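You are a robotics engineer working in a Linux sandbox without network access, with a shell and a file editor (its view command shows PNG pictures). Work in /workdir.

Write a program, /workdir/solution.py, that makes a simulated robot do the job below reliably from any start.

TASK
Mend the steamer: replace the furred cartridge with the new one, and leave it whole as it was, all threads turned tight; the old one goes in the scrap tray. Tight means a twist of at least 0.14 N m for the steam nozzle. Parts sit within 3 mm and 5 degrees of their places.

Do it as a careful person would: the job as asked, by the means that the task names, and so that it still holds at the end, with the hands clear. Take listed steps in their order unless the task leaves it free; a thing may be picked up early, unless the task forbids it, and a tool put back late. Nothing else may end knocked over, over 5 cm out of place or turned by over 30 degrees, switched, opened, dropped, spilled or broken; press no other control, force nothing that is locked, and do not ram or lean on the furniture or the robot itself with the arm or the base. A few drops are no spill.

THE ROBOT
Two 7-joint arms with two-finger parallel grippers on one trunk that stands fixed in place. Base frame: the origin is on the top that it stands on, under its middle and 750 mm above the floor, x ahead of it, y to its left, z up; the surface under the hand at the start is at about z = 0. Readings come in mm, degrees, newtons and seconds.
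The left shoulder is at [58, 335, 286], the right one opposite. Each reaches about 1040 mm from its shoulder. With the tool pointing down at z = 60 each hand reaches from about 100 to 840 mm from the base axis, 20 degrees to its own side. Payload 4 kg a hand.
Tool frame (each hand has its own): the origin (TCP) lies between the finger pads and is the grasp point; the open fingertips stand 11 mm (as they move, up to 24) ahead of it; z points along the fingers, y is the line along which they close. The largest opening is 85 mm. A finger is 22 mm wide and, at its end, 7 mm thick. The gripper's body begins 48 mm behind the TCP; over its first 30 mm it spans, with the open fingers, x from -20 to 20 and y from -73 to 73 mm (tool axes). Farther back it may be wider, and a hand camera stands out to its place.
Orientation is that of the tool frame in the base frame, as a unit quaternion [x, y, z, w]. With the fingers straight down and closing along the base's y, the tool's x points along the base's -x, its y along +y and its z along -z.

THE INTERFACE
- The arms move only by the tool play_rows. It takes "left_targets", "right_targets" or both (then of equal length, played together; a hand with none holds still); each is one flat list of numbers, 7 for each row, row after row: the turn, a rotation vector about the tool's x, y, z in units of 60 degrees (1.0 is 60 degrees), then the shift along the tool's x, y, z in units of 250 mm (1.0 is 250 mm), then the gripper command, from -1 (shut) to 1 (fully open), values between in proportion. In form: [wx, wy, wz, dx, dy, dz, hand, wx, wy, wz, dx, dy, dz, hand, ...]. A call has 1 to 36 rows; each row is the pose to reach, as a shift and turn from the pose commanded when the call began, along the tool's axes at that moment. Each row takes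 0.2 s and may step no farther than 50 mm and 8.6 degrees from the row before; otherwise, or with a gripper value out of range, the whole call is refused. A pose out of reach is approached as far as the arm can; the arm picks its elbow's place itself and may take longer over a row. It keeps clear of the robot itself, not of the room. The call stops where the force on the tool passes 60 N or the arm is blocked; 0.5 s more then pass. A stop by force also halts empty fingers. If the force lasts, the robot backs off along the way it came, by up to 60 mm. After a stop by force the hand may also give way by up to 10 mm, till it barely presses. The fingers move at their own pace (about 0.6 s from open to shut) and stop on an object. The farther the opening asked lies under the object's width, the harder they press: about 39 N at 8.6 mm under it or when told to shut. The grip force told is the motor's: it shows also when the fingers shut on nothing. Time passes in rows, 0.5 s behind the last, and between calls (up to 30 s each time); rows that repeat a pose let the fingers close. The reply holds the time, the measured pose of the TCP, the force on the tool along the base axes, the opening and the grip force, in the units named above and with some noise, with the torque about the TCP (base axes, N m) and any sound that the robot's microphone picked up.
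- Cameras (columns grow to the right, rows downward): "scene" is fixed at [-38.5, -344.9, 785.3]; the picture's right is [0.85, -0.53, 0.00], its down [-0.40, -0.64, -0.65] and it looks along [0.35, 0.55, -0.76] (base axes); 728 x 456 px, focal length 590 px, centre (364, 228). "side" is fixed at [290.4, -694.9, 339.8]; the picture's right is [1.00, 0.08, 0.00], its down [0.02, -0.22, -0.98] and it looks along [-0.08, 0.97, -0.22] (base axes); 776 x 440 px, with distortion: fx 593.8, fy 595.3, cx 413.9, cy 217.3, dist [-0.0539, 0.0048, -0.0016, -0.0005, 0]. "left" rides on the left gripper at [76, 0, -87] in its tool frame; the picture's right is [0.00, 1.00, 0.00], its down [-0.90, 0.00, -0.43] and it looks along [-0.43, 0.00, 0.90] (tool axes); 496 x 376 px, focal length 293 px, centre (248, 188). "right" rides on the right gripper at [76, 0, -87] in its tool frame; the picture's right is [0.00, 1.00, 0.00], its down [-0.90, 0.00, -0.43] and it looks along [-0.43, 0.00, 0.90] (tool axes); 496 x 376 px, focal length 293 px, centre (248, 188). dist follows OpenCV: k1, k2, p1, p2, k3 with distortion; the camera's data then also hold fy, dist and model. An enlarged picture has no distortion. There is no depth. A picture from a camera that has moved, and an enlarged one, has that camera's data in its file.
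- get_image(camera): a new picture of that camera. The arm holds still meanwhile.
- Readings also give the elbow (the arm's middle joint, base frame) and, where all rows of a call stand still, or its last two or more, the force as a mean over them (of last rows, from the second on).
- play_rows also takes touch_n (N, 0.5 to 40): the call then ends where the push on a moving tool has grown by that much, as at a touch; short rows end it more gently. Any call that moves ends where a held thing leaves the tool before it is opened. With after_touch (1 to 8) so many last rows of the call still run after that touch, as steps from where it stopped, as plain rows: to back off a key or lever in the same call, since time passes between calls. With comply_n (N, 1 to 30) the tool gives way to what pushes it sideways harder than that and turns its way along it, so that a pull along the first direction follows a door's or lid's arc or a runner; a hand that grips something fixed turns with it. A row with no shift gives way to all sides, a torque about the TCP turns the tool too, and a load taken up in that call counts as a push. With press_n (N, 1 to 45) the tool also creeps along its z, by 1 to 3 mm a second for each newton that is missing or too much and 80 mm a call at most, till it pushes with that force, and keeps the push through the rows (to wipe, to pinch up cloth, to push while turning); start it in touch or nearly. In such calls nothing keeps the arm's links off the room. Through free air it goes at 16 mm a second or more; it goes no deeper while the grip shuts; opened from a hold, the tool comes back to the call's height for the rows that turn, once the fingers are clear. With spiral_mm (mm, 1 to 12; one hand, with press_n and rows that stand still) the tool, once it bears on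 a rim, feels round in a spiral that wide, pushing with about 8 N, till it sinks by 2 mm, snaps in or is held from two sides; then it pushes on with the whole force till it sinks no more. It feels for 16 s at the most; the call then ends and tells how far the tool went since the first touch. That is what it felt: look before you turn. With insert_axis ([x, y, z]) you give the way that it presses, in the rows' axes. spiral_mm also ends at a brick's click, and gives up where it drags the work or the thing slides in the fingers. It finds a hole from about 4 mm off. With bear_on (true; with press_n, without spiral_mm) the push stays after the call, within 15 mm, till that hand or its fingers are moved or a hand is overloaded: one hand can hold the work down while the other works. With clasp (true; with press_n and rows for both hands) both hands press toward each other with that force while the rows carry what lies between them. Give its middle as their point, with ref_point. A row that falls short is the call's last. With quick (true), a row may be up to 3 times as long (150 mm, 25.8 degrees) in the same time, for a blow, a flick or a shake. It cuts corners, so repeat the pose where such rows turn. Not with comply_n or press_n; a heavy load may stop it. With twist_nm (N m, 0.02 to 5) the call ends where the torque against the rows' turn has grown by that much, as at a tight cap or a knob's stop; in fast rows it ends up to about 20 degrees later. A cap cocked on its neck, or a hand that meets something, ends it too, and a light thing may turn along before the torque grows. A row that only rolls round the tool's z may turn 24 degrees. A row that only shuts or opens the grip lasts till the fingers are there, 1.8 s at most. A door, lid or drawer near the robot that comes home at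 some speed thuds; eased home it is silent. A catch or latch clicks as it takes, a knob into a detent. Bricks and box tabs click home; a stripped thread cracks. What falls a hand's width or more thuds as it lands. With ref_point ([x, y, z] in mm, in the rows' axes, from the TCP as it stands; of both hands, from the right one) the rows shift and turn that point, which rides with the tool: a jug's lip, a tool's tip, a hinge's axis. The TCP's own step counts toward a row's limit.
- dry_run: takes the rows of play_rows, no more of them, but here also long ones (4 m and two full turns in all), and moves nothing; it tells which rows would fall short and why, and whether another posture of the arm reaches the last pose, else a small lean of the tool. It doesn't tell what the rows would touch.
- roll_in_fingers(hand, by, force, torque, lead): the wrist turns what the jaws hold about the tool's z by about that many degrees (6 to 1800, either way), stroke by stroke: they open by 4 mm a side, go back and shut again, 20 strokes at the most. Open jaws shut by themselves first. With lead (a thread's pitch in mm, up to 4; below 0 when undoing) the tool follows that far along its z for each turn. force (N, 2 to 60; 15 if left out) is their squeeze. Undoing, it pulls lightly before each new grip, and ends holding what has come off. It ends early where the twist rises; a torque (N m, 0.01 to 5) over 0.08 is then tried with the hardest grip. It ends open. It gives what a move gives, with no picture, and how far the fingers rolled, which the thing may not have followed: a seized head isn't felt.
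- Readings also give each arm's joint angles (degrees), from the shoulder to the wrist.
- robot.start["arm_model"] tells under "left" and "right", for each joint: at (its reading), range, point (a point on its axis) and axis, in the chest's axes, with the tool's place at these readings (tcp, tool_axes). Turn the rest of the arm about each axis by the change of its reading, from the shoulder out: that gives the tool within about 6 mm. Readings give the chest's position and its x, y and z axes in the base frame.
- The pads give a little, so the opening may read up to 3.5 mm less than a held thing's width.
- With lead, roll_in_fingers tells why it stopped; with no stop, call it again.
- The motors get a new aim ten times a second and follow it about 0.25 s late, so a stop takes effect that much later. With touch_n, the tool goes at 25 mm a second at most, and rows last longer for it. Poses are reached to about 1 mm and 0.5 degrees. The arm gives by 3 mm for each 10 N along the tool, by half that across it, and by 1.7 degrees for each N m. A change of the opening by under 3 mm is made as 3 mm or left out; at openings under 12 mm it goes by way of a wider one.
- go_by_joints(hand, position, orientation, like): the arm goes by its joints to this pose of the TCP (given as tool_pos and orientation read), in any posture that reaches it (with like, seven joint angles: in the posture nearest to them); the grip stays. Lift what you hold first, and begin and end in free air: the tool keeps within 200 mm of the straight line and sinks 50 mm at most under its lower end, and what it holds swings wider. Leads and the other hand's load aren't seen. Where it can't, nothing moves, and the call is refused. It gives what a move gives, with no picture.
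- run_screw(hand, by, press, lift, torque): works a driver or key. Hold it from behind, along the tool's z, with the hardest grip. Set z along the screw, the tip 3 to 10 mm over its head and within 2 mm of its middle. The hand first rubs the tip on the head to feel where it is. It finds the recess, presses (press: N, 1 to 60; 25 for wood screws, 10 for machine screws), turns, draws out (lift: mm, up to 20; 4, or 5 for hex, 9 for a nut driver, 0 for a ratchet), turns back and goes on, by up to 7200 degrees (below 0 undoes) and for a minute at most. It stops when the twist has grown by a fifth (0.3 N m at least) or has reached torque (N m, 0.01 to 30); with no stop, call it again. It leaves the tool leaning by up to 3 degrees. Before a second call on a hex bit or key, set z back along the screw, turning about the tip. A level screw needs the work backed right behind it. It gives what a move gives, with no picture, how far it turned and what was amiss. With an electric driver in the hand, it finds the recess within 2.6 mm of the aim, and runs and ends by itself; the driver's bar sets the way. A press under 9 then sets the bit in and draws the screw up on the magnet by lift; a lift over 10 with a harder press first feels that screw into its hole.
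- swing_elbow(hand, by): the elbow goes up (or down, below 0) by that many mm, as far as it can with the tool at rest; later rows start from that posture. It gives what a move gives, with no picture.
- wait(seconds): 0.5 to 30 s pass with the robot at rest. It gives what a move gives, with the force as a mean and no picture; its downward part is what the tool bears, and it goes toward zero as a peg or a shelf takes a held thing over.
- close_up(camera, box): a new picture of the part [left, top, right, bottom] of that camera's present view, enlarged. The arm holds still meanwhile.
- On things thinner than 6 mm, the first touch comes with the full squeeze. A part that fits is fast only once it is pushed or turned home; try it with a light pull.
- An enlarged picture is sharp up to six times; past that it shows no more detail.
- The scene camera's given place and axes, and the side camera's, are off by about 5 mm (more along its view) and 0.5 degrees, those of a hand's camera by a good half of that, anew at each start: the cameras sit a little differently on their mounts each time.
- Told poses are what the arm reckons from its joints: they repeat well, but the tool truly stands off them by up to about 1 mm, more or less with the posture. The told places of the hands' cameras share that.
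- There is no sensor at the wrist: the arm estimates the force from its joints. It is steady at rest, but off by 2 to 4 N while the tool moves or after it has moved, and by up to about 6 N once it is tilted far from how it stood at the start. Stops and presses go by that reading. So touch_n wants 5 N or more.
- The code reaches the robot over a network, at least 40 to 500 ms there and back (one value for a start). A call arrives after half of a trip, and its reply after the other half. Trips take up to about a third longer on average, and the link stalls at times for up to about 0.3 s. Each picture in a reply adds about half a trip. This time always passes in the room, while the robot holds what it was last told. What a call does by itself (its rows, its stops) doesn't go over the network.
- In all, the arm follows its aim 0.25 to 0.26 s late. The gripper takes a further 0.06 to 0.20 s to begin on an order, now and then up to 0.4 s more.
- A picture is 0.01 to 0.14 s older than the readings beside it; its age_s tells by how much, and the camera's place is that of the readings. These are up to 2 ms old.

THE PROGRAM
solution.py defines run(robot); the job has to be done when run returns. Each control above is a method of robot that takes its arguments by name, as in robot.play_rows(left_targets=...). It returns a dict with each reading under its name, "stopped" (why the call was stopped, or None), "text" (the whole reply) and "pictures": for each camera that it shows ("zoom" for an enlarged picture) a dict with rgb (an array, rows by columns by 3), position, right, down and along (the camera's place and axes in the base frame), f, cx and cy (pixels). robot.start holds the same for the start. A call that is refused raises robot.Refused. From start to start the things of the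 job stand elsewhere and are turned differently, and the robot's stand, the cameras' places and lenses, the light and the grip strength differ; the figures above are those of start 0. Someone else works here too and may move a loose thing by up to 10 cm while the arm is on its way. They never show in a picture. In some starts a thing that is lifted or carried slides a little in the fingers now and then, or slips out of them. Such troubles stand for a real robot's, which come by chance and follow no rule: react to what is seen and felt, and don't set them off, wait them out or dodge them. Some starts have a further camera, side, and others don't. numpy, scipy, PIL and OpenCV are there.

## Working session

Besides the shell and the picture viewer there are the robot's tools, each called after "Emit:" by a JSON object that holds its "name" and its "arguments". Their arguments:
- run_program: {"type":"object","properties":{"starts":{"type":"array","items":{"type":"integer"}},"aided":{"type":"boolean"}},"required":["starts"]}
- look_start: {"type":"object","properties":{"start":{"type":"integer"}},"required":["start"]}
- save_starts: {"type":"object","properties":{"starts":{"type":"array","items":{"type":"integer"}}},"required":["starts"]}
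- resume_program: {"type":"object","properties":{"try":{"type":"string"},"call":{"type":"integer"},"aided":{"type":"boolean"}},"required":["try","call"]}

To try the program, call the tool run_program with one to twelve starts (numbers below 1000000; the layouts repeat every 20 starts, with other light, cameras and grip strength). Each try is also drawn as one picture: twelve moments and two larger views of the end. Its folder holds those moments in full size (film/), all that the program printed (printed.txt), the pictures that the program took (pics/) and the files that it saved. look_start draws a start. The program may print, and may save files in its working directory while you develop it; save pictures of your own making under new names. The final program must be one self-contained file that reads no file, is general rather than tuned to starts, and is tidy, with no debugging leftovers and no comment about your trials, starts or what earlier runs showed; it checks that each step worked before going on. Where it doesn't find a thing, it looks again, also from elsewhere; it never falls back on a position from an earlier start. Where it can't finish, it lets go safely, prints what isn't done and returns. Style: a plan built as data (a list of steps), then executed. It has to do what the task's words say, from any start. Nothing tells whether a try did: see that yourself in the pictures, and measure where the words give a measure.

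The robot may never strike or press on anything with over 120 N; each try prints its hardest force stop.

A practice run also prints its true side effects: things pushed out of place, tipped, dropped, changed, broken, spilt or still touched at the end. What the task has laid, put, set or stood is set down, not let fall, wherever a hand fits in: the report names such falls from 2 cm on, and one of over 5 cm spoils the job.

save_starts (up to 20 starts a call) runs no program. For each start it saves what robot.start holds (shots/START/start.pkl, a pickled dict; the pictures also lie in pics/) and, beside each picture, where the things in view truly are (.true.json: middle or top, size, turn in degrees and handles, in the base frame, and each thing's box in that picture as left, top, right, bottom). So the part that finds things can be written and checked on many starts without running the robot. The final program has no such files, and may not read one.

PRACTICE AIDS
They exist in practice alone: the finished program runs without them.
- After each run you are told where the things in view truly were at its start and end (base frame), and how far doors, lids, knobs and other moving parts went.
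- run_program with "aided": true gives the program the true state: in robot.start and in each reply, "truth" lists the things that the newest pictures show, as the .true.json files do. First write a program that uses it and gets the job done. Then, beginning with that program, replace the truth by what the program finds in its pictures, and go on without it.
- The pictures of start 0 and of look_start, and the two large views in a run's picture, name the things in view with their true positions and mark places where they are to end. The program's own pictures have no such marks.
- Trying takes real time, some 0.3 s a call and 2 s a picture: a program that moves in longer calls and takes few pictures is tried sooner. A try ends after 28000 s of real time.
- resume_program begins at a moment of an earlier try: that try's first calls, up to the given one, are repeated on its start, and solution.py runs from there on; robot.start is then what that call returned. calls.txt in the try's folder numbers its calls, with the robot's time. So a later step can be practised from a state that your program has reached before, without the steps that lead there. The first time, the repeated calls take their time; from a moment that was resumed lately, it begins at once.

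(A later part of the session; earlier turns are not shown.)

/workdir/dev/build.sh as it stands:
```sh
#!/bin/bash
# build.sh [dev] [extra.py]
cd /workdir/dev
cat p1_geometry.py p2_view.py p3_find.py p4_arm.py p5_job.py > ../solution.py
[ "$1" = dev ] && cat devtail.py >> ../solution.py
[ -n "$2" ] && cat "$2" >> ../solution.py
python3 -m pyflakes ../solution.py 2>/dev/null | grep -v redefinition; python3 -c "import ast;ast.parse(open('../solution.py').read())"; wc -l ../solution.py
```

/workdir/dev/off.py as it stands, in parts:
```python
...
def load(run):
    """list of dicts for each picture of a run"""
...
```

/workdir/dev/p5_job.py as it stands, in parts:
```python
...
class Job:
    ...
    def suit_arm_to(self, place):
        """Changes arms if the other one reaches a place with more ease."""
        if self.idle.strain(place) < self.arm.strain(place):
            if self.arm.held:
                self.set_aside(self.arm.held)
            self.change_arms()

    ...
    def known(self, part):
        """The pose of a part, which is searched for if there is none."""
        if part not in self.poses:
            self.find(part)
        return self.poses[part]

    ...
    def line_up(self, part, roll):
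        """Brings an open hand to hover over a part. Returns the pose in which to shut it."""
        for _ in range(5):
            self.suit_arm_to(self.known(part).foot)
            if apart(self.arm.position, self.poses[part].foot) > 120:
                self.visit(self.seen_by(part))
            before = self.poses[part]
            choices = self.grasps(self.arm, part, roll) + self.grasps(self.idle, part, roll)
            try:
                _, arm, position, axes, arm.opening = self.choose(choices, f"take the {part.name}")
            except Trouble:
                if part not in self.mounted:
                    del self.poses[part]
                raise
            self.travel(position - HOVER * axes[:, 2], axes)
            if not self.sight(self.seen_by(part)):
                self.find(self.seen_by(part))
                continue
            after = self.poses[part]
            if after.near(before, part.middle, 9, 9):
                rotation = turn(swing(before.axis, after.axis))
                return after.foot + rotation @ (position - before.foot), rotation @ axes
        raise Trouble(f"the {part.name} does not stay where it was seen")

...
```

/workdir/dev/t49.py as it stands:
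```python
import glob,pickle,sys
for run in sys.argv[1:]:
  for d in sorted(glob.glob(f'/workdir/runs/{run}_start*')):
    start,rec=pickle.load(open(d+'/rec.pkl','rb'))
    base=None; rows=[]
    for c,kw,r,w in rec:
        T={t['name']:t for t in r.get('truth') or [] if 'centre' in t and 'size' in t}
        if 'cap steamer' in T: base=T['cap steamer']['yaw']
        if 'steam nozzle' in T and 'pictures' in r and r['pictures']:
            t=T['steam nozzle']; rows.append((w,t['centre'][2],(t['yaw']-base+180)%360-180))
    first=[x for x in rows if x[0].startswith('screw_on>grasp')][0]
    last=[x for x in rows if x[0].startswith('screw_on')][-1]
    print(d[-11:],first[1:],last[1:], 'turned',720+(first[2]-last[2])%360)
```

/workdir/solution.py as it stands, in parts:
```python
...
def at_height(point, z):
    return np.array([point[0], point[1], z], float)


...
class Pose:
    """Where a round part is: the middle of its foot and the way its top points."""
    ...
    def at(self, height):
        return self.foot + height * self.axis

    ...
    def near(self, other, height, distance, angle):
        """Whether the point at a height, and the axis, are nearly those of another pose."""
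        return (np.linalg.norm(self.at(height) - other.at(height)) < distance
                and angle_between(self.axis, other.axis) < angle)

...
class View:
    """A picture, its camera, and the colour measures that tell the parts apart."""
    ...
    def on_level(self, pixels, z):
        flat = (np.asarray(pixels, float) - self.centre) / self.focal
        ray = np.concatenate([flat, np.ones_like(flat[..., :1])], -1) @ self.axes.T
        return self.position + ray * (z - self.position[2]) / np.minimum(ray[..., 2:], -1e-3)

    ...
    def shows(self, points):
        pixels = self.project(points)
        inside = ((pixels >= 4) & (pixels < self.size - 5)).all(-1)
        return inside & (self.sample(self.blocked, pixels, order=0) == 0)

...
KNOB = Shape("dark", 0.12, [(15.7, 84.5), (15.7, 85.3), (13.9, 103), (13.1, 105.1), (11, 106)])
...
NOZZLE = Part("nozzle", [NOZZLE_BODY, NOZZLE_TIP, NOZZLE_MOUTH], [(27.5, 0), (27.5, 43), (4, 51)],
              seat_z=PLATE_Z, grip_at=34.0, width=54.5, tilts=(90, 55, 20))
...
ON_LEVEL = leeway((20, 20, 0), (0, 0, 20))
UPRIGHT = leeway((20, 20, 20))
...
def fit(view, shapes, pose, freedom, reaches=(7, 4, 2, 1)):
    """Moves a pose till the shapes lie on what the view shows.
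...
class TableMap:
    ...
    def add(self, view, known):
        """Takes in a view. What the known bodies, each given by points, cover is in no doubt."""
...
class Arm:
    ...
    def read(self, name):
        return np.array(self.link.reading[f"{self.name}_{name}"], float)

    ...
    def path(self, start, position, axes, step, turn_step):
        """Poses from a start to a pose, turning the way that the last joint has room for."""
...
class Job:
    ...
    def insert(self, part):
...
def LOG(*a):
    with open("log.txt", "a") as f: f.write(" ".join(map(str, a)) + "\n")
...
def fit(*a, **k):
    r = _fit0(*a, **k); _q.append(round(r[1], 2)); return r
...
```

```bash
cd /workdir/dev; python3 - <<'E'
s=open('p5_job.py').read()
old="""        for _ in range(5):
            self.suit_arm_to(self.known(part).foot)"""
new="""        for slack in range(9, 19, 2):
            self.suit_arm_to(self.known(part).foot)"""
assert old in s; s=s.replace(old,new)
old="after.near(before, part.middle, 9, 9):"
new="after.near(before, part.middle, 9, slack):"
assert old in s; s=s.replace(old,new)
open('p5_job.py','w').write(s)
E
./build.sh; cd ..; awk 'length>100{print FILENAME": "FNR}' solution.py; python3 - <<'E'
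import ast,re
src=open('/workdir/solution.py').read(); t=ast.parse(src)
names=set()
for n in ast.walk(t):
    if isinstance(n,(ast.FunctionDef,ast.ClassDef)): names.add(n.name)
    if isinstance(n,ast.Name) and isinstance(n.ctx,ast.Store): names.add(n.id)
    if isinstance(n,ast.Attribute) and isinstance(n.ctx,ast.Store): names.add(n.attr)
    if isinstance(n,ast.arg): names.add(n.arg)
print([n for n in sorted(names) if len(re.findall(r'\b'+n+r'\b',src))<2])
print(re.findall(r'.*(?:open\(|truth|LOG|pickle|trial|start \d).*',src))
E
grep -n "#" solution.py | cut -c1-140
```

```text
1640 ../solution.py
['run']
[]
18:# ---------------------------------------------------------------- geometry
132:# ---------------------------------------------------------------- pictures
305:# ---------------------------------------------------------------- the steamer's parts
317:        self.seat_z = seat_z        # its foot over the table in the whole steamer
318:        self.grip_at = grip_at      # the grasp point over its foot
319:        self.width = width          # between the fingers
320:        self.tilts = tilts          # how it may lie or lean when it does not stand
348:# ---------------------------------------------------------------- finding things
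393:    trust = 0.79 if len(facing) == 1 < len(shapes) else 1   # a bare outline has no way up
492:    PATCH, PASSAGE = 45.0, 18.0     # least radii of plain patches, and of what leads on from them
496:        self.hidden = []    # for each view: its eye, and how far each cell is from a bare one
556:# ---------------------------------------------------------------- the arms
559:PLAY = 11.0                     # between an open finger and the part that it is to take
561:EASY_REACH = (270.0, 700.0)     # from the shoulder, as seen from above
562:HAND_BODY = np.array([[[-20, -73, -100], [20, 73, -48]],      # links
563:                      [[-46, -46, -320], [46, 46, -95]],      # wrist
564:                      [[40, -25, -120], [107, 25, -76]],      # camera
565:                      [[-62, -20, -120], [-38, 20, -78]],     # box opposite the camera
633:        self.readings = 1   # how many readings the told pose is reckoned from
844:# ---------------------------------------------------------------- the job
847:LOW_THINGS = 110.0  # the height that is allowed for whatever else stands among the parts
850:SURE = 0.55         # quality of a fit, for a part where it is expected
851:FAINT = 0.38        # for one in the shade of the hand that is about to shut on it
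852:CONVINCING = 0.68   # and for one anywhere else
853:NEAR_SEAT = 20.0    # of the nozzle's turn; from here on it is felt home
854:TIGHT = 0.14        # N m, the least twist that the nozzle has to bear
855:HARD_STOP = 0.7     # N m, the rise of the torque reading at which turning ends
856:DOUBT = 0.3         # cost of each mm by which a hand enters space that was not seen empty
879:        self.poses = {}     # of the parts that are in no hand, as last seen
883:        self.spoilt = []    # places where the hand or a part has met something unforeseen
885:    # ---- moving among the things
978:    # ---- seeing
1059:            self.tray_in(view)      # what has moved the part may have moved the tray too
1125:    # ---- taking hold
1217:        self.spoilt.append((position, axes))    # till the grasp has worked
1305:    # ---- setting down
1366:    # ---- the steps
1581:    # ---- when a step goes wrong
```

```bash
cp /workdir/solution.py /tmp/solution_clean_039.py
```

```text
(no output)
```

Emit:
{"name": "run_program", "arguments": {"starts": [3010,3111,3212,3313,3414,3515,3616,3717,3818,3919]}}

```text
start 3010: the program ran to its end; ended at 672 s after 345 calls; force stops 0; side effects: none; picture: runs/039_start3010/film.png
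truly, at the start (base frame, mm): cap steamer middle [330.0, 21.0, 36.0], turned -100.0 degrees; new cartridge middle [121.0, 244.0, 17.0], turned 82.0 degrees; steam dome middle [330.0, 21.0, 105.0], turned -100.0 degrees; scrap tray top [341.0, 272.0, 4.0], turned -87.0 degrees; cap steamer leaflet middle [563.0, 71.0, 133.0], turned -91.0 degrees; box lid middle [263.0, 508.0, 100.0], turned -88.0 degrees; scrap tray middle [341.0, 272.0, 15.0], turned -87.0 degrees; baseball cap middle [294.0, 505.0, 74.0], its own corners [[165.0, 584.0, 38.0], [165.0, 441.0, 27.0], [373.0, 430.0, 60.0], [370.0, 566.0, 82.0]], 71% lying open; cartridge board middle [216.0, 200.0, 12.0], turned -100.0 degrees; storage box middle [263.0, 508.0, 50.0], turned -88.0 degrees; baseball cap middle [272.0, 514.0, 49.0], its own corners [[123.0, 580.0, 15.0], [133.0, 430.0, 13.0], [343.0, 438.0, 15.0], [400.0, 607.0, 62.0]], 68% lying open
truly, at the end (base frame, mm): cap steamer middle [330.0, 21.0, 36.0], turned -100.0 degrees; new cartridge middle [330.0, 21.0, 63.0], turned -143.0 degrees; steam dome middle [330.0, 21.0, 105.0], turned -101.0 degrees; furred cartridge middle [341.0, 273.0, 39.0], turned -88.0 degrees; scrap tray top [341.0, 272.0, 4.0], turned -87.0 degrees; box lid middle [263.0, 508.0, 100.0], turned -88.0 degrees; lid of the empty box middle [495.0, -665.0, 100.0], turned -92.0 degrees; baseball cap middle [294.0, 505.0, 74.0], its own corners [[165.0, 584.0, 38.0], [165.0, 441.0, 27.0], [373.0, 430.0, 60.0], [370.0, 566.0, 82.0]], 71% lying open; spray bottle trigger middle [587.0, -451.0, 225.0], turned to -0.0 degrees (shut 0.0, open 20.0); storage box middle [263.0, 508.0, 50.0], turned -88.0 degrees; lint roller roll middle [222.0, -607.0, 26.0], turned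 to 0.0 degrees (shut 0.0, open 360.0); baseball cap middle [272.0, 514.0, 49.0], its own corners [[123.0, 580.0, 15.0], [133.0, 430.0, 13.0], [343.0, 438.0, 15.0], [400.0, 607.0, 62.0]], 68% lying open; lint roller middle [215.0, -658.0, 26.0], turned 82.0 degrees; empty storage box middle [495.0, -665.0, 50.0], turned -92.0 degrees; sponge middle [390.0, -485.0, 16.0]; cap brush middle [209.0, -428.0, 16.0], turned -62.0 degrees
truly, parts that move: spray bottle trigger turns from 0 (shut) to 20 (open) degrees: -0 at the start, -0 to -0 on the way, -0 at the end; lint roller roll turns from 0 (shut) to 360 (open) degrees: 0 at the start, 0 to 0 on the way, 0 at the end
set the dome aside: the dome has slipped out of the fingers
The steamer is mended.

start 3111: the program ran to its end; ended at 580 s after 331 calls; force stops 0; side effects: none; picture: runs/039_start3111/film.png
truly, at the start (base frame, mm): cap steamer middle [268.0, -17.0, 36.0], turned -86.0 degrees; new cartridge middle [247.0, 246.0, 43.0], turned -82.0 degrees; steam dome middle [268.0, -17.0, 105.0], turned -86.0 degrees; scrap tray top [377.0, 283.0, 4.0], turned -76.0 degrees; scrap tray middle [377.0, 283.0, 15.0], turned -76.0 degrees; cap steamer leaflet middle [568.0, 9.0, 133.0], turned -92.0 degrees; cartridge board middle [247.0, 246.0, 12.0], turned -82.0 degrees; box lid middle [263.0, 508.0, 100.0], turned -88.0 degrees; baseball cap middle [294.0, 505.0, 74.0], its own corners [[165.0, 584.0, 38.0], [165.0, 441.0, 27.0], [373.0, 430.0, 60.0], [370.0, 566.0, 82.0]], 71% lying open; storage box middle [263.0, 508.0, 50.0], turned -88.0 degrees; baseball cap middle [272.0, 514.0, 49.0], its own corners [[123.0, 580.0, 15.0], [133.0, 430.0, 13.0], [343.0, 438.0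, 15.0], [400.0, 607.0, 62.0]], 68% lying open
truly, at the end (base frame, mm): cap steamer middle [268.0, -17.0, 36.0], turned -86.0 degrees; new cartridge middle [268.0, -17.0, 62.0], turned -96.0 degrees; steam dome middle [268.0, -17.0, 105.0], turned -86.0 degrees; furred cartridge middle [377.0, 282.0, 39.0], turned -36.0 degrees; scrap tray top [377.0, 283.0, 4.0], turned -76.0 degrees; box lid middle [263.0, 508.0, 100.0], turned -88.0 degrees; lid of the empty box middle [495.0, -665.0, 100.0], turned -92.0 degrees; baseball cap middle [294.0, 505.0, 74.0], its own corners [[165.0, 584.0, 38.0], [165.0, 441.0, 27.0], [373.0, 430.0, 60.0], [370.0, 566.0, 82.0]], 71% lying open; spray bottle trigger middle [587.0, -451.0, 225.0], turned to -0.0 degrees (shut 0.0, open 20.0); storage box middle [263.0, 508.0, 50.0], turned -88.0 degrees; lint roller roll middle [222.0, -607.0, 26.0], turned to 0.0 degrees (shut 0.0, open 360.0); baseball cap middle [272.0, 514.0, 49.0], its own corners [[123.0, 580.0, 15.0], [133.0, 430.0, 13.0], [343.0, 438.0, 15.0], [400.0, 607.0, 62.0]], 68% lying open; lint roller middle [215.0, -658.0, 26.0], turned 82.0 degrees; empty storage box middle [495.0, -665.0, 50.0], turned -92.0 degrees; sponge middle [390.0, -485.0, 16.0]; cap brush middle [209.0, -428.0, 16.0], turned -62.0 degrees
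truly, parts that move: spray bottle trigger turns from 0 (shut) to 20 (open) degrees: -0 at the start, -0 to -0 on the way, -0 at the end; lint roller roll turns from 0 (shut) to 360 (open) degrees: 0 at the start, 0 to 0 on the way, 0 at the end
The steamer is mended.

start 3212: the program ran to its end; ended at 628 s after 389 calls; force stops 0; side effects: none; picture: runs/039_start3212/film.png
truly, at the start (base frame, mm): cap steamer middle [317.0, -69.0, 36.0], turned -54.0 degrees; new cartridge middle [188.0, 111.0, 17.0], turned 29.0 degrees; steam dome middle [317.0, -69.0, 105.0], turned -54.0 degrees; scrap tray top [336.0, 242.0, 4.0], turned -103.0 degrees; cap steamer leaflet middle [560.0, 15.0, 133.0], turned -90.0 degrees; scrap tray middle [336.0, 242.0, 15.0], turned -103.0 degrees; spray bottle trigger middle [587.0, -451.0, 225.0], turned to -0.0 degrees (shut 0.0, open 20.0); cartridge board middle [176.0, 212.0, 12.0], turned -59.0 degrees; box lid middle [263.0, 508.0, 100.0], turned -88.0 degrees; spray bottle middle [600.0, -485.0, 135.0], turned -70.0 degrees
truly, at the end (base frame, mm): cap steamer middle [317.0, -69.0, 36.0], turned -54.0 degrees; new cartridge middle [317.0, -69.0, 62.0], turned 149.0 degrees; steam dome middle [317.0, -69.0, 105.0], turned -54.0 degrees; furred cartridge middle [337.0, 241.0, 39.0], turned -35.0 degrees; scrap tray top [336.0, 242.0, 4.0], turned -103.0 degrees; box lid middle [263.0, 508.0, 100.0], turned -88.0 degrees; lid of the empty box middle [495.0, -665.0, 100.0], turned -92.0 degrees; baseball cap middle [294.0, 505.0, 74.0], its own corners [[165.0, 584.0, 38.0], [165.0, 441.0, 27.0], [373.0, 430.0, 60.0], [370.0, 566.0, 82.0]], 71% lying open; spray bottle trigger middle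 [587.0, -451.0, 225.0], turned to -0.0 degrees (shut 0.0, open 20.0); storage box middle [263.0, 508.0, 50.0], turned -88.0 degrees; lint roller roll middle [222.0, -607.0, 26.0], turned to 0.0 degrees (shut 0.0, open 360.0); baseball cap middle [272.0, 514.0, 49.0], its own corners [[123.0, 580.0, 15.0], [133.0, 430.0, 13.0], [343.0, 438.0, 15.0], [400.0, 607.0, 62.0]], 68% lying open; lint roller middle [215.0, -658.0, 26.0], turned 82.0 degrees; empty storage box middle [495.0, -665.0, 50.0], turned -92.0 degrees; sponge middle [390.0, -485.0, 16.0]; cap brush middle [209.0, -428.0, 16.0], turned -62.0 degrees
truly, parts that move: spray bottle trigger turns from 0 (shut) to 20 (open) degrees: -0 at the start, -0 to -0 on the way, -0 at the end; lint roller roll turns from 0 (shut) to 360 (open) degrees: 0 at the start, 0 to 0 on the way, 0 at the end
push the new cartridge home: the new cartridge has slipped out of the fingers
press the dome on: the dome has slipped out of the fingers
The steamer is mended.

start 3313: the program ran to its end; ended at 567 s after 314 calls; force stops 0; side effects: none; picture: runs/039_start3313/film.png
truly, at the start (base frame, mm): cap steamer middle [216.0, -55.0, 36.0], turned -101.0 degrees; new cartridge middle [201.0, 205.0, 43.0], turned 21.0 degrees; steam dome middle [216.0, -55.0, 105.0], turned -101.0 degrees; scrap tray top [358.0, 294.0, 4.0], turned -95.0 degrees; scrap tray middle [358.0, 294.0, 15.0], turned -95.0 degrees; cap steamer leaflet middle [550.0, 30.0, 133.0], turned -94.0 degrees; box lid middle [263.0, 508.0, 100.0], turned -88.0 degrees; cartridge board middle [234.0, 230.0, 12.0], turned -82.0 degrees; baseball cap middle [294.0, 505.0, 74.0], its own corners [[165.0, 584.0, 38.0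], [165.0, 441.0, 27.0], [373.0, 430.0, 60.0], [370.0, 566.0, 82.0]], 71% lying open; storage box middle [263.0, 508.0, 50.0], turned -88.0 degrees; baseball cap middle [272.0, 514.0, 49.0], its own corners [[123.0, 580.0, 15.0], [133.0, 430.0, 13.0], [343.0, 438.0, 15.0], [400.0, 607.0, 62.0]], 68% lying open; baseball cap middle [269.0, 514.0, 46.0], its own corners [[133.0, 586.0, 6.0], [139.0, 432.0, 6.0], [347.0, 453.0, 14.0], [348.0, 589.0, 16.0]], 70% lying open
truly, at the end (base frame, mm): cap steamer middle [217.0, -55.0, 36.0], turned -101.0 degrees; new cartridge middle [217.0, -54.0, 62.0], turned 7.0 degrees; steam dome middle [217.0, -55.0, 105.0], turned -105.0 degrees; furred cartridge middle [357.0, 294.0, 39.0], turned -82.0 degrees; scrap tray top [358.0, 294.0, 4.0], turned -95.0 degrees; box lid middle [263.0, 508.0, 100.0], turned -88.0 degrees; lid of the empty box middle [495.0, -665.0, 100.0], turned -92.0 degrees; baseball cap middle [294.0, 505.0, 74.0], its own corners [[165.0, 584.0, 38.0], [165.0, 441.0, 27.0], [373.0, 430.0, 60.0], [370.0, 566.0, 82.0]], 71% lying open; storage box middle [263.0, 508.0, 50.0], turned -88.0 degrees; lint roller roll middle [222.0, -607.0, 26.0], turned to 0.0 degrees (shut 0.0, open 360.0); baseball cap middle [272.0, 514.0, 49.0], its own corners [[123.0, 580.0, 15.0], [133.0, 430.0, 13.0], [343.0, 438.0, 15.0], [400.0, 607.0, 62.0]], 68% lying open; lint roller middle [215.0, -658.0, 26.0], turned 82.0 degrees; baseball cap middle [269.0, 514.0, 46.0], its own corners [[133.0, 586.0, 6.0], [139.0, 432.0, 6.0], [347.0, 453.0, 14.0], [348.0, 589.0, 16.0]], 70% lying open; empty storage box middle [495.0, -665.0, 50.0], turned -92.0 degrees; sponge middle [390.0, -485.0, 16.0]; cap brush middle [209.0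, -428.0, 16.0], turned -62.0 degrees
truly, parts that move: lint roller roll turns from 0 (shut) to 360 (open) degrees: 0 at the start, 0 to 0 on the way, 0 at the end
The steamer is mended.

start 3414: the program ran to its end; ended at 606 s after 331 calls; force stops 0; side effects: none; picture: runs/039_start3414/film.png
truly, at the start (base frame, mm): cap steamer middle [234.0, -9.0, 36.0], turned -103.0 degrees; new cartridge middle [188.0, 118.0, 17.0], turned -33.0 degrees; steam dome middle [234.0, -9.0, 105.0], turned -103.0 degrees; scrap tray top [356.0, 256.0, 4.0], turned -106.0 degrees; cap steamer leaflet middle [556.0, 34.0, 133.0], turned -84.0 degrees; scrap tray middle [356.0, 256.0, 15.0], turned -106.0 degrees; box lid middle [263.0, 508.0, 100.0], turned -88.0 degrees; baseball cap middle [294.0, 505.0, 74.0], its own corners [[165.0, 584.0, 38.0], [165.0, 441.0, 27.0], [373.0, 430.0, 60.0], [370.0, 566.0, 82.0]], 71% lying open; cartridge board middle [213.0, 212.0, 12.0], turned -117.0 degrees; spray bottle trigger middle [587.0, -451.0, 225.0], turned to -0.0 degrees (shut 0.0, open 20.0); storage box middle [263.0, 508.0, 50.0], turned -88.0 degrees; baseball cap middle [272.0, 514.0, 49.0], its own corners [[123.0, 580.0, 15.0], [133.0, 430.0, 13.0], [343.0, 438.0, 15.0], [400.0, 607.0, 62.0]], 68% lying open
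truly, at the end (base frame, mm): cap steamer middle [234.0, -9.0, 36.0], turned -103.0 degrees; new cartridge middle [235.0, -10.0, 62.0], turned 36.0 degrees; steam dome middle [234.0, -9.0, 105.0], turned -104.0 degrees; furred cartridge middle [356.0, 253.0, 39.0], turned -72.0 degrees; scrap tray top [356.0, 256.0, 4.0], turned -106.0 degrees; box lid middle [263.0, 508.0, 100.0], turned -88.0 degrees; lid of the empty box middle [495.0, -665.0, 100.0], turned -92.0 degrees; baseball cap middle [294.0, 505.0, 74.0], its own corners [[165.0, 584.0, 38.0], [165.0, 441.0, 27.0], [373.0, 430.0, 60.0], [370.0, 566.0, 82.0]], 71% lying open; spray bottle trigger middle [587.0, -451.0, 225.0], turned to -0.0 degrees (shut 0.0, open 20.0); storage box middle [263.0, 508.0, 50.0], turned -88.0 degrees; lint roller roll middle [222.0, -607.0, 26.0], turned to 0.0 degrees (shut 0.0, open 360.0); baseball cap middle [272.0, 514.0, 49.0], its own corners [[123.0, 580.0, 15.0], [133.0, 430.0, 13.0], [343.0, 438.0, 15.0], [400.0, 607.0, 62.0]], 68% lying open; lint roller middle [215.0, -658.0, 26.0], turned 82.0 degrees; empty storage box middle [495.0, -665.0, 50.0], turned -92.0 degrees; sponge middle [390.0, -485.0, 16.0]; cap brush middle [209.0, -428.0, 16.0], turned -62.0 degrees
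truly, parts that move: spray bottle trigger turns from 0 (shut) to 20 (open) degrees: -0 at the start, -0 to -0 on the way, -0 at the end; lint roller roll turns from 0 (shut) to 360 (open) degrees: 0 at the start, 0 to 0 on the way, 0 at the end
The steamer is mended.

start 3515: the program ran to its end; ended at 649 s after 310 calls; force stops 0; side effects: none; picture: runs/039_start3515/film.png
truly, at the start (base frame, mm): cap steamer middle [250.0, -19.0, 36.0], turned -52.0 degrees; new cartridge middle [169.0, 238.0, 35.0], turned -91.0 degrees; steam dome middle [250.0, -19.0, 105.0], turned -52.0 degrees; scrap tray top [349.0, 267.0, 4.0], turned -82.0 degrees; cap steamer leaflet middle [555.0, 10.0, 133.0], turned -92.0 degrees; box lid middle [263.0, 508.0, 100.0], turned -88.0 degrees; scrap tray middle [349.0, 267.0, 15.0], turned -82.0 degrees; baseball cap middle [294.0, 505.0, 74.0], its own corners [[165.0, 584.0, 38.0], [165.0, 441.0, 27.0], [373.0, 430.0, 60.0], [370.0, 566.0, 82.0]], 71% lying open; storage box middle [263.0, 508.0, 50.0], turned -88.0 degrees; baseball cap middle [272.0, 514.0, 49.0], its own corners [[123.0, 580.0, 15.0], [133.0, 430.0, 13.0], [343.0, 438.0, 15.0], [400.0, 607.0, 62.0]], 68% lying open; spray bottle trigger middle [587.0, -451.0, 225.0], turned to -0.0 degrees (shut 0.0, open 20.0); cartridge board middle [230.0, 206.0, 12.0], turned -98.0 degrees
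truly, at the end (base frame, mm): cap steamer middle [249.0, -19.0, 36.0], turned -52.0 degrees; new cartridge middle [250.0, -19.0, 62.0], turned -112.0 degrees; steam dome middle [249.0, -19.0, 105.0], turned -52.0 degrees; furred cartridge middle [350.0, 267.0, 39.0], turned -48.0 degrees; scrap tray top [349.0, 267.0, 4.0], turned -82.0 degrees; box lid middle [263.0, 508.0, 100.0], turned -88.0 degrees; lid of the empty box middle [495.0, -665.0, 100.0], turned -92.0 degrees; baseball cap middle [294.0, 505.0, 74.0], its own corners [[165.0, 584.0, 38.0], [165.0, 441.0, 27.0], [373.0, 430.0, 60.0], [370.0, 566.0, 82.0]], 71% lying open; spray bottle trigger middle [587.0, -451.0, 225.0], turned to -0.0 degrees (shut 0.0, open 20.0); storage box middle [263.0, 508.0, 50.0], turned -88.0 degrees; lint roller roll middle [222.0, -607.0, 26.0], turned to 0.0 degrees (shut 0.0, open 360.0); baseball cap middle [272.0, 514.0, 49.0], its own corners [[123.0, 580.0, 15.0], [133.0, 430.0, 13.0], [343.0, 438.0, 15.0], [400.0, 607.0, 62.0]], 68% lying open; lint roller middle [215.0, -658.0, 26.0], turned 82.0 degrees; empty storage box middle [495.0, -665.0, 50.0], turned -92.0 degrees; sponge middle [390.0, -485.0, 16.0]; cap brush middle [209.0, -428.0, 16.0], turned -62.0 degrees
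truly, parts that move: spray bottle trigger turns from 0 (shut) to 20 (open) degrees: -0 at the start, -0 to -0 on the way, -0 at the end; lint roller roll turns from 0 (shut) to 360 (open) degrees: 0 at the start, 0 to 0 on the way, 0 at the end
The steamer is mended.

start 3616: the program ran to its end; ended at 575 s after 324 calls; force stops 0; side effects: none; picture: runs/039_start3616/film.png
truly, at the start (base frame, mm): cap steamer middle [291.0, -40.0, 36.0], turned -88.0 degrees; new cartridge middle [237.0, 292.0, 17.0], turned 169.0 degrees; steam dome middle [291.0, -40.0, 105.0], turned -88.0 degrees; scrap tray top [346.0, 290.0, 4.0], turned -78.0 degrees; cap steamer leaflet middle [546.0, 98.0, 133.0], turned -95.0 degrees; scrap tray middle [346.0, 290.0, 15.0], turned -78.0 degrees; spray bottle trigger middle [587.0, -451.0, 225.0], turned to -0.0 degrees (shut 0.0, open 20.0); box lid middle [263.0, 508.0, 100.0], turned -88.0 degrees; cartridge board middle [201.0, 190.0, 12.0], turned -99.0 degrees; baseball cap middle [294.0, 505.0, 74.0], its own corners [[165.0, 584.0, 38.0], [165.0, 441.0, 27.0], [373.0, 430.0, 60.0], [370.0, 566.0, 82.0]], 71% lying open; storage box middle [263.0, 508.0, 50.0], turned -88.0 degrees
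truly, at the end (base frame, mm): cap steamer middle [291.0, -40.0, 36.0], turned -88.0 degrees; new cartridge middle [291.0, -41.0, 62.0], turned -30.0 degrees; steam dome middle [291.0, -40.0, 105.0], turned -88.0 degrees; furred cartridge middle [347.0, 290.0, 39.0], turned -60.0 degrees; scrap tray top [346.0, 290.0, 4.0], turned -78.0 degrees; box lid middle [263.0, 508.0, 100.0], turned -88.0 degrees; lid of the empty box middle [495.0, -665.0, 100.0], turned -92.0 degrees; baseball cap middle [294.0, 505.0, 74.0], its own corners [[165.0, 584.0, 38.0], [165.0, 441.0, 27.0], [373.0, 430.0, 60.0], [370.0, 566.0, 82.0]], 71% lying open; spray bottle trigger middle [587.0, -451.0, 225.0], turned to -0.0 degrees (shut 0.0, open 20.0); storage box middle [263.0, 508.0, 50.0], turned -88.0 degrees; lint roller roll middle [222.0, -607.0, 26.0], turned to 0.0 degrees (shut 0.0, open 360.0); baseball cap middle [272.0, 514.0, 49.0], its own corners [[123.0, 580.0, 15.0], [133.0, 430.0, 13.0], [343.0, 438.0, 15.0], [400.0, 607.0, 62.0]], 68% lying open; lint roller middle [215.0, -658.0, 26.0], turned 82.0 degrees; empty storage box middle [495.0, -665.0, 50.0], turned -92.0 degrees; sponge middle [390.0, -485.0, 16.0]; cap brush middle [209.0, -428.0, 16.0], turned -62.0 degrees
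truly, parts that move: spray bottle trigger turns from 0 (shut) to 20 (open) degrees: -0 at the start, -0 to -0 on the way, -0 at the end; lint roller roll turns from 0 (shut) to 360 (open) degrees: 0 at the start, 0 to 0 on the way, 0 at the end
The steamer is mended.

start 3717: the program ran to its end; ended at 558 s after 308 calls; force stops 0; side effects: none; picture: runs/039_start3717/film.png
truly, at the start (base frame, mm): cap steamer middle [281.0, -43.0, 36.0], turned -149.0 degrees; new cartridge middle [264.0, 249.0, 43.0], turned -88.0 degrees; steam dome middle [281.0, -43.0, 105.0], turned -149.0 degrees; scrap tray top [370.0, 255.0, 4.0], turned -97.0 degrees; cap steamer leaflet middle [547.0, 1.0, 133.0], turned -88.0 degrees; spray bottle trigger middle [587.0, -451.0, 225.0], turned to -0.0 degrees (shut 0.0, open 20.0); box lid middle [263.0, 508.0, 100.0], turned -88.0 degrees; scrap tray middle [370.0, 255.0, 15.0], turned -97.0 degrees; baseball cap middle [294.0, 505.0, 74.0], its own corners [[165.0, 584.0, 38.0], [165.0, 441.0, 27.0], [373.0, 430.0, 60.0], [370.0, 566.0, 82.0]], 71% lying open; spray bottle middle [600.0, -485.0, 135.0], turned -70.0 degrees; storage box middle [263.0, 508.0, 50.0], turned -88.0 degrees; sponge middle [390.0, -485.0, 16.0]; baseball cap middle [272.0, 514.0, 49.0], its own corners [[123.0, 580.0, 15.0], [133.0, 430.0, 13.0], [343.0, 438.0, 15.0], [400.0, 607.0, 62.0]], 68% lying open
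truly, at the end (base frame, mm): cap steamer middle [281.0, -44.0, 36.0], turned -149.0 degrees; new cartridge middle [282.0, -43.0, 62.0], turned -106.0 degrees; steam dome middle [281.0, -44.0, 105.0], turned -149.0 degrees; furred cartridge middle [370.0, 254.0, 39.0], turned -141.0 degrees; scrap tray top [370.0, 255.0, 4.0], turned -97.0 degrees; box lid middle [263.0, 508.0, 100.0], turned -88.0 degrees; lid of the empty box middle [495.0, -665.0, 100.0], turned -92.0 degrees; baseball cap middle [294.0, 505.0, 74.0], its own corners [[165.0, 584.0, 38.0], [165.0, 441.0, 27.0], [373.0, 430.0, 60.0], [370.0, 566.0, 82.0]], 71% lying open; spray bottle trigger middle [587.0, -451.0, 225.0], turned to -0.0 degrees (shut 0.0, open 20.0); storage box middle [263.0, 508.0, 50.0], turned -88.0 degrees; lint roller roll middle [222.0, -607.0, 26.0], turned to 0.0 degrees (shut 0.0, open 360.0); baseball cap middle [272.0, 514.0, 49.0], its own corners [[123.0, 580.0, 15.0], [133.0, 430.0, 13.0], [343.0, 438.0, 15.0], [400.0, 607.0, 62.0]], 68% lying open; lint roller middle [215.0, -658.0, 26.0], turned 82.0 degrees; empty storage box middle [495.0, -665.0, 50.0], turned -92.0 degrees; sponge middle [390.0, -485.0, 16.0]; cap brush middle [209.0, -428.0, 16.0], turned -62.0 degrees
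truly, parts that move: spray bottle trigger turns from 0 (shut) to 20 (open) degrees: -0 at the start, -0 to -0 on the way, -0 at the end; lint roller roll turns from 0 (shut) to 360 (open) degrees: 0 at the start, 0 to 0 on the way, 0 at the end
The steamer is mended.

start 3818: the program ran to its end; ended at 564 s after 334 calls; force stops 0; side effects: none; picture: runs/039_start3818/film.png
truly, at the start (base frame, mm): cap steamer middle [245.0, -17.0, 36.0], turned -77.0 degrees; new cartridge middle [254.0, 120.0, 17.0], turned 38.0 degrees; steam dome middle [245.0, -17.0, 105.0], turned -77.0 degrees; scrap tray top [307.0, 303.0, 4.0], turned -73.0 degrees; cap steamer leaflet middle [569.0, -20.0, 133.0], turned -95.0 degrees; box lid middle [263.0, 508.0, 100.0], turned -88.0 degrees; scrap tray middle [307.0, 303.0, 15.0], turned -73.0 degrees; baseball cap middle [294.0, 505.0, 74.0], its own corners [[165.0, 584.0, 38.0], [165.0, 441.0, 27.0], [373.0, 430.0, 60.0], [370.0, 566.0, 82.0]], 71% lying open; storage box middle [263.0, 508.0, 50.0], turned -88.0 degrees; baseball cap middle [272.0, 514.0, 49.0], its own corners [[123.0, 580.0, 15.0], [133.0, 430.0, 13.0], [343.0, 438.0, 15.0], [400.0, 607.0, 62.0]], 68% lying open
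truly, at the end (base frame, mm): cap steamer middle [245.0, -17.0, 36.0], turned -77.0 degrees; new cartridge middle [245.0, -18.0, 62.0], turned -60.0 degrees; steam dome middle [245.0, -17.0, 105.0], turned -77.0 degrees; furred cartridge middle [308.0, 303.0, 39.0], turned -68.0 degrees; scrap tray top [307.0, 303.0, 4.0], turned -73.0 degrees; box lid middle [263.0, 508.0, 100.0], turned -88.0 degrees; lid of the empty box middle [495.0, -665.0, 100.0], turned -92.0 degrees; baseball cap middle [294.0, 505.0, 74.0], its own corners [[165.0, 584.0, 38.0], [165.0, 441.0, 27.0], [373.0, 430.0, 60.0], [370.0, 566.0, 82.0]], 71% lying open; storage box middle [263.0, 508.0, 50.0], turned -88.0 degrees; baseball cap middle [272.0, 514.0, 49.0], its own corners [[123.0, 580.0, 15.0], [133.0, 430.0, 13.0], [343.0, 438.0, 15.0], [400.0, 607.0, 62.0]], 68% lying open; lint roller roll middle [222.0, -607.0, 26.0], turned to 0.0 degrees (shut 0.0, open 360.0); lint roller middle [215.0, -658.0, 26.0], turned 82.0 degrees; empty storage box middle [495.0, -665.0, 50.0], turned -92.0 degrees; sponge middle [390.0, -485.0, 16.0]; spray bottle middle [600.0, -485.0, 135.0], turned -70.0 degrees; cap brush middle [209.0, -428.0, 16.0], turned -62.0 degrees
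truly, parts that move: lint roller roll turns from 0 (shut) to 360 (open) degrees: 0 at the start, 0 to 0 on the way, 0 at the end
The steamer is mended.

start 3919: the program ran to its end; ended at 521 s after 334 calls; force stops 0; side effects: none; picture: runs/039_start3919/film.png
truly, at the start (base frame, mm): cap steamer middle [233.0, -83.0, 36.0], turned -70.0 degrees; new cartridge middle [227.0, 298.0, 17.0], turned -3.0 degrees; steam dome middle [233.0, -83.0, 105.0], turned -70.0 degrees; scrap tray top [340.0, 298.0, 4.0], turned -86.0 degrees; cap steamer leaflet middle [543.0, -15.0, 133.0], turned -90.0 degrees; scrap tray middle [340.0, 298.0, 15.0], turned -86.0 degrees; cartridge board middle [204.0, 207.0, 12.0], turned -94.0 degrees; box lid middle [263.0, 508.0, 100.0], turned -88.0 degrees; spray bottle middle [600.0, -485.0, 135.0], turned -70.0 degrees; baseball cap middle [294.0, 505.0, 74.0], its own corners [[165.0, 584.0, 38.0], [165.0, 441.0, 27.0], [373.0, 430.0, 60.0], [370.0, 566.0, 82.0]], 71% lying open; sponge middle [390.0, -485.0, 16.0]
truly, at the end (base frame, mm): cap steamer middle [233.0, -83.0, 36.0], turned -70.0 degrees; new cartridge middle [233.0, -84.0, 63.0], turned 127.0 degrees; steam dome middle [233.0, -83.0, 105.0], turned -70.0 degrees; furred cartridge middle [341.0, 299.0, 39.0], turned -44.0 degrees; scrap tray top [340.0, 298.0, 4.0], turned -86.0 degrees; box lid middle [263.0, 508.0, 100.0], turned -88.0 degrees; lid of the empty box middle [495.0, -665.0, 100.0], turned -92.0 degrees; baseball cap middle [294.0, 505.0, 74.0], its own corners [[165.0, 584.0, 38.0], [165.0, 441.0, 27.0], [373.0, 430.0, 60.0], [370.0, 566.0, 82.0]], 71% lying open; storage box middle [263.0, 508.0, 50.0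], turned -88.0 degrees; lint roller roll middle [222.0, -607.0, 26.0], turned to 0.0 degrees (shut 0.0, open 360.0); baseball cap middle [272.0, 514.0, 49.0], its own corners [[123.0, 580.0, 15.0], [133.0, 430.0, 13.0], [343.0, 438.0, 15.0], [400.0, 607.0, 62.0]], 68% lying open; lint roller middle [215.0, -658.0, 26.0], turned 82.0 degrees; baseball cap middle [269.0, 514.0, 46.0], its own corners [[133.0, 586.0, 6.0], [139.0, 432.0, 6.0], [347.0, 453.0, 14.0], [348.0, 589.0, 16.0]], 70% lying open; empty storage box middle [495.0, -665.0, 50.0], turned -92.0 degrees; sponge middle [390.0, -485.0, 16.0]; cap brush middle [209.0, -428.0, 16.0], turned -62.0 degrees
truly, parts that move: lint roller roll turns from 0 (shut) to 360 (open) degrees: 0 at the start, 0 to 0 on the way, 0 at the end
The steamer is mended.
```

```bash
cd /workdir/runs; head -c 600 039_start3010/calls.txt; echo; tail -3 039_start3010/calls.txt | cut -c1-300; ls 039_start3010 039_start3010/film; cat 039_start3212/printed.txt
```

```text
1 1.4 s play_rows
2 6.5 s play_rows
3 9.2 s play_rows
4 12.5 s go_by_joints
5 17.6 s play_rows
6 20.1 s play_rows
7 25.1 s go_by_joints
8 25.6 s get_image
9 26.2 s close_up
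10 26.9 s close_up
11 27.5 s close_up
12 28.2 s close_up
13 33.5 s play_rows
14 36.6 s play_rows
15 37.0 s get_image
16 37.7 s close_up
17 38.5 s dry_run
18 43.4 s play_rows
19 44.5 s play_rows
20 44.9 s close_up
21 48.4 s play_rows
22 48.8 s close_up
23 50.6 s play_rows
24 51.0 s close_up
25 56.3 s play_rows
26 57.6 s play_rows
27 58.0 s close_up
28 59.9 s play_rows
29 60.3 s close_up
30 62.2 s play_rows
31 69.1 s play_row
343 661.8 s play_rows
344 665.1 s play_rows
345 671.8 s go_by_joints
039_start3010:
calls.txt
film
film.png
pics
printed.txt
solution.py

039_start3010/film:
00_0s.png
01_25s.png
02_56s.png
03_96s.png
04_123s.png
05_155s.png
06_199s.png
07_252s.png
08_317s.png
09_441s.png
10_548s.png
11_672s.png
push the new cartridge home: the new cartridge has slipped out of the fingers
press the dome on: the dome has slipped out of the fingers
The steamer is mended.
```

View /workdir/runs/039_start3212/film.png

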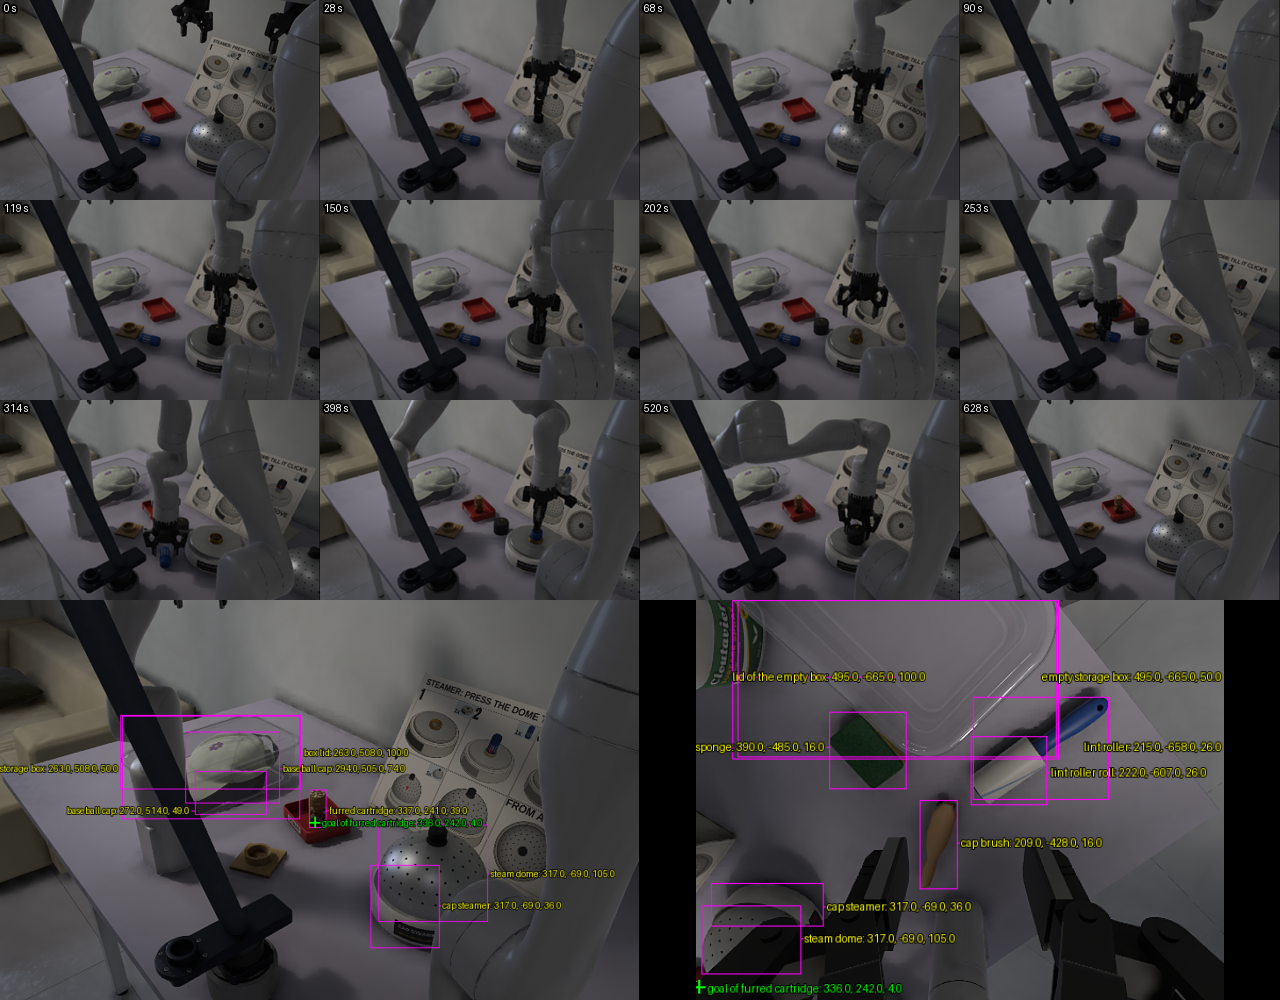

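```bash
cd /workdir/dev; ls ../runs/039_start3212/pics | sed -n '20,24p'; cat ../runs/039_start3212/pics/$(ls ../runs/039_start3212/pics | grep zoom.json | head -1) | tr -d ' \n' | cut -c1-400; echo; python3 t49.py 038 2>&1 | cut -c1-160 | head
```

```text
020_zoom.png
022_zoom.json
022_zoom.png
025_zoom.json
025_zoom.png
{"position":[381.9,676.7,465.3],"right":[0.7254,-0.6884,0.0017],"down":[-0.6212,-0.6535,0.4324],"along":[-0.2966,-0.3147,-0.9016],"f":967.7,"cx":-29.8,"cy":-101.3,"age_s":0.046}

038_start83 (93.0, -105.0) (86.0, 74.0) turned 901.0
Traceback (most recent call last):
  File "/workdir/dev/t49.py", line 11, in <module>
    first=[x for x in rows if x[0].startswith('screw_on>grasp')][0]
          ~~~~~~~~~~~~~~~~~~~~~~~~~~~~~~~~~~~~~~~~~~~~~~~~~~~~~~^^^
IndexError: list index out of range
```

```bash
cd /workdir/dev; cat > t66.py <<'E'
"""t66.py RUN: the nozzle's height on the steamer in the first and the last close-ups that show it there"""
import sys,glob,json; sys.path.insert(0,'/workdir')
from solution import *
from PIL import Image
from multiprocessing import Pool
XY={0:None}
def one(d):
    out=[]; steamer=None
    for f in sorted(glob.glob(d+'/pics/*_zoom.png')):
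        p=json.load(open(f[:-3]+'json')); p['rgb']=np.array(Image.open(f).convert('RGB'))
        v=View(p,np.zeros(6)); n=int(f.split('/')[-1][:3])
        mid=(v.size-1)/2
        if steamer is None or n<70:
            g=Pose(at_height(v.on_level(mid,147),52)); q,s=fit(v,[KNOB],g,ON_LEVEL)
            if s>0.8: steamer=q.foot
            continue
        g=Pose(at_height(steamer,60))
        if not v.shows(g.at(25)[None])[0] or v.position[2]<220 or v.position[2]>300: continue
        q,s=fit(v,NOZZLE.shapes,g,UPRIGHT)
        if s>0.7: out.append(f"#{n}:{q.foot[2]:.1f}")
    return d.split('/')[-1]+' '+' '.join(out)
with Pool(4) as P: print('\n'.join(P.map(one,sorted(glob.glob(f'/workdir/runs/{sys.argv[1]}_start*')))))
E
time python3 t66.py 039
```

```text
039_start3010 #120:56.5 #124:56.6 #288:69.4 #291:69.7 #357:61.5
039_start3111 #96:59.9 #99:59.8 #253:68.0 #256:68.3 #335:60.7
039_start3212 #88:60.0 #92:60.1 #303:66.2 #306:66.2 #385:58.0
039_start3313 #97:61.0 #101:61.2 #251:68.9 #254:68.9 #319:60.6
039_start3414 #99:57.9 #103:57.0 #271:68.5 #274:68.5 #340:60.5
039_start3515 #100:64.6 #103:63.7 #253:72.1 #256:71.9 #320:64.3
039_start3616 #97:55.1 #100:55.2 #265:64.9 #268:65.5 #333:57.1
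039_start3717 #94:61.4 #97:61.3 #247:69.1 #250:69.5 #314:61.1
039_start3818 #95:66.3 #99:65.9 #267:60.7 #270:61.5 #335:53.6
039_start3919 #90:58.7 #94:58.5 #270:69.0 #274:69.3 #339:61.4
real	0m5.523s
user	0m10.085s
sys	0m0.326s
```

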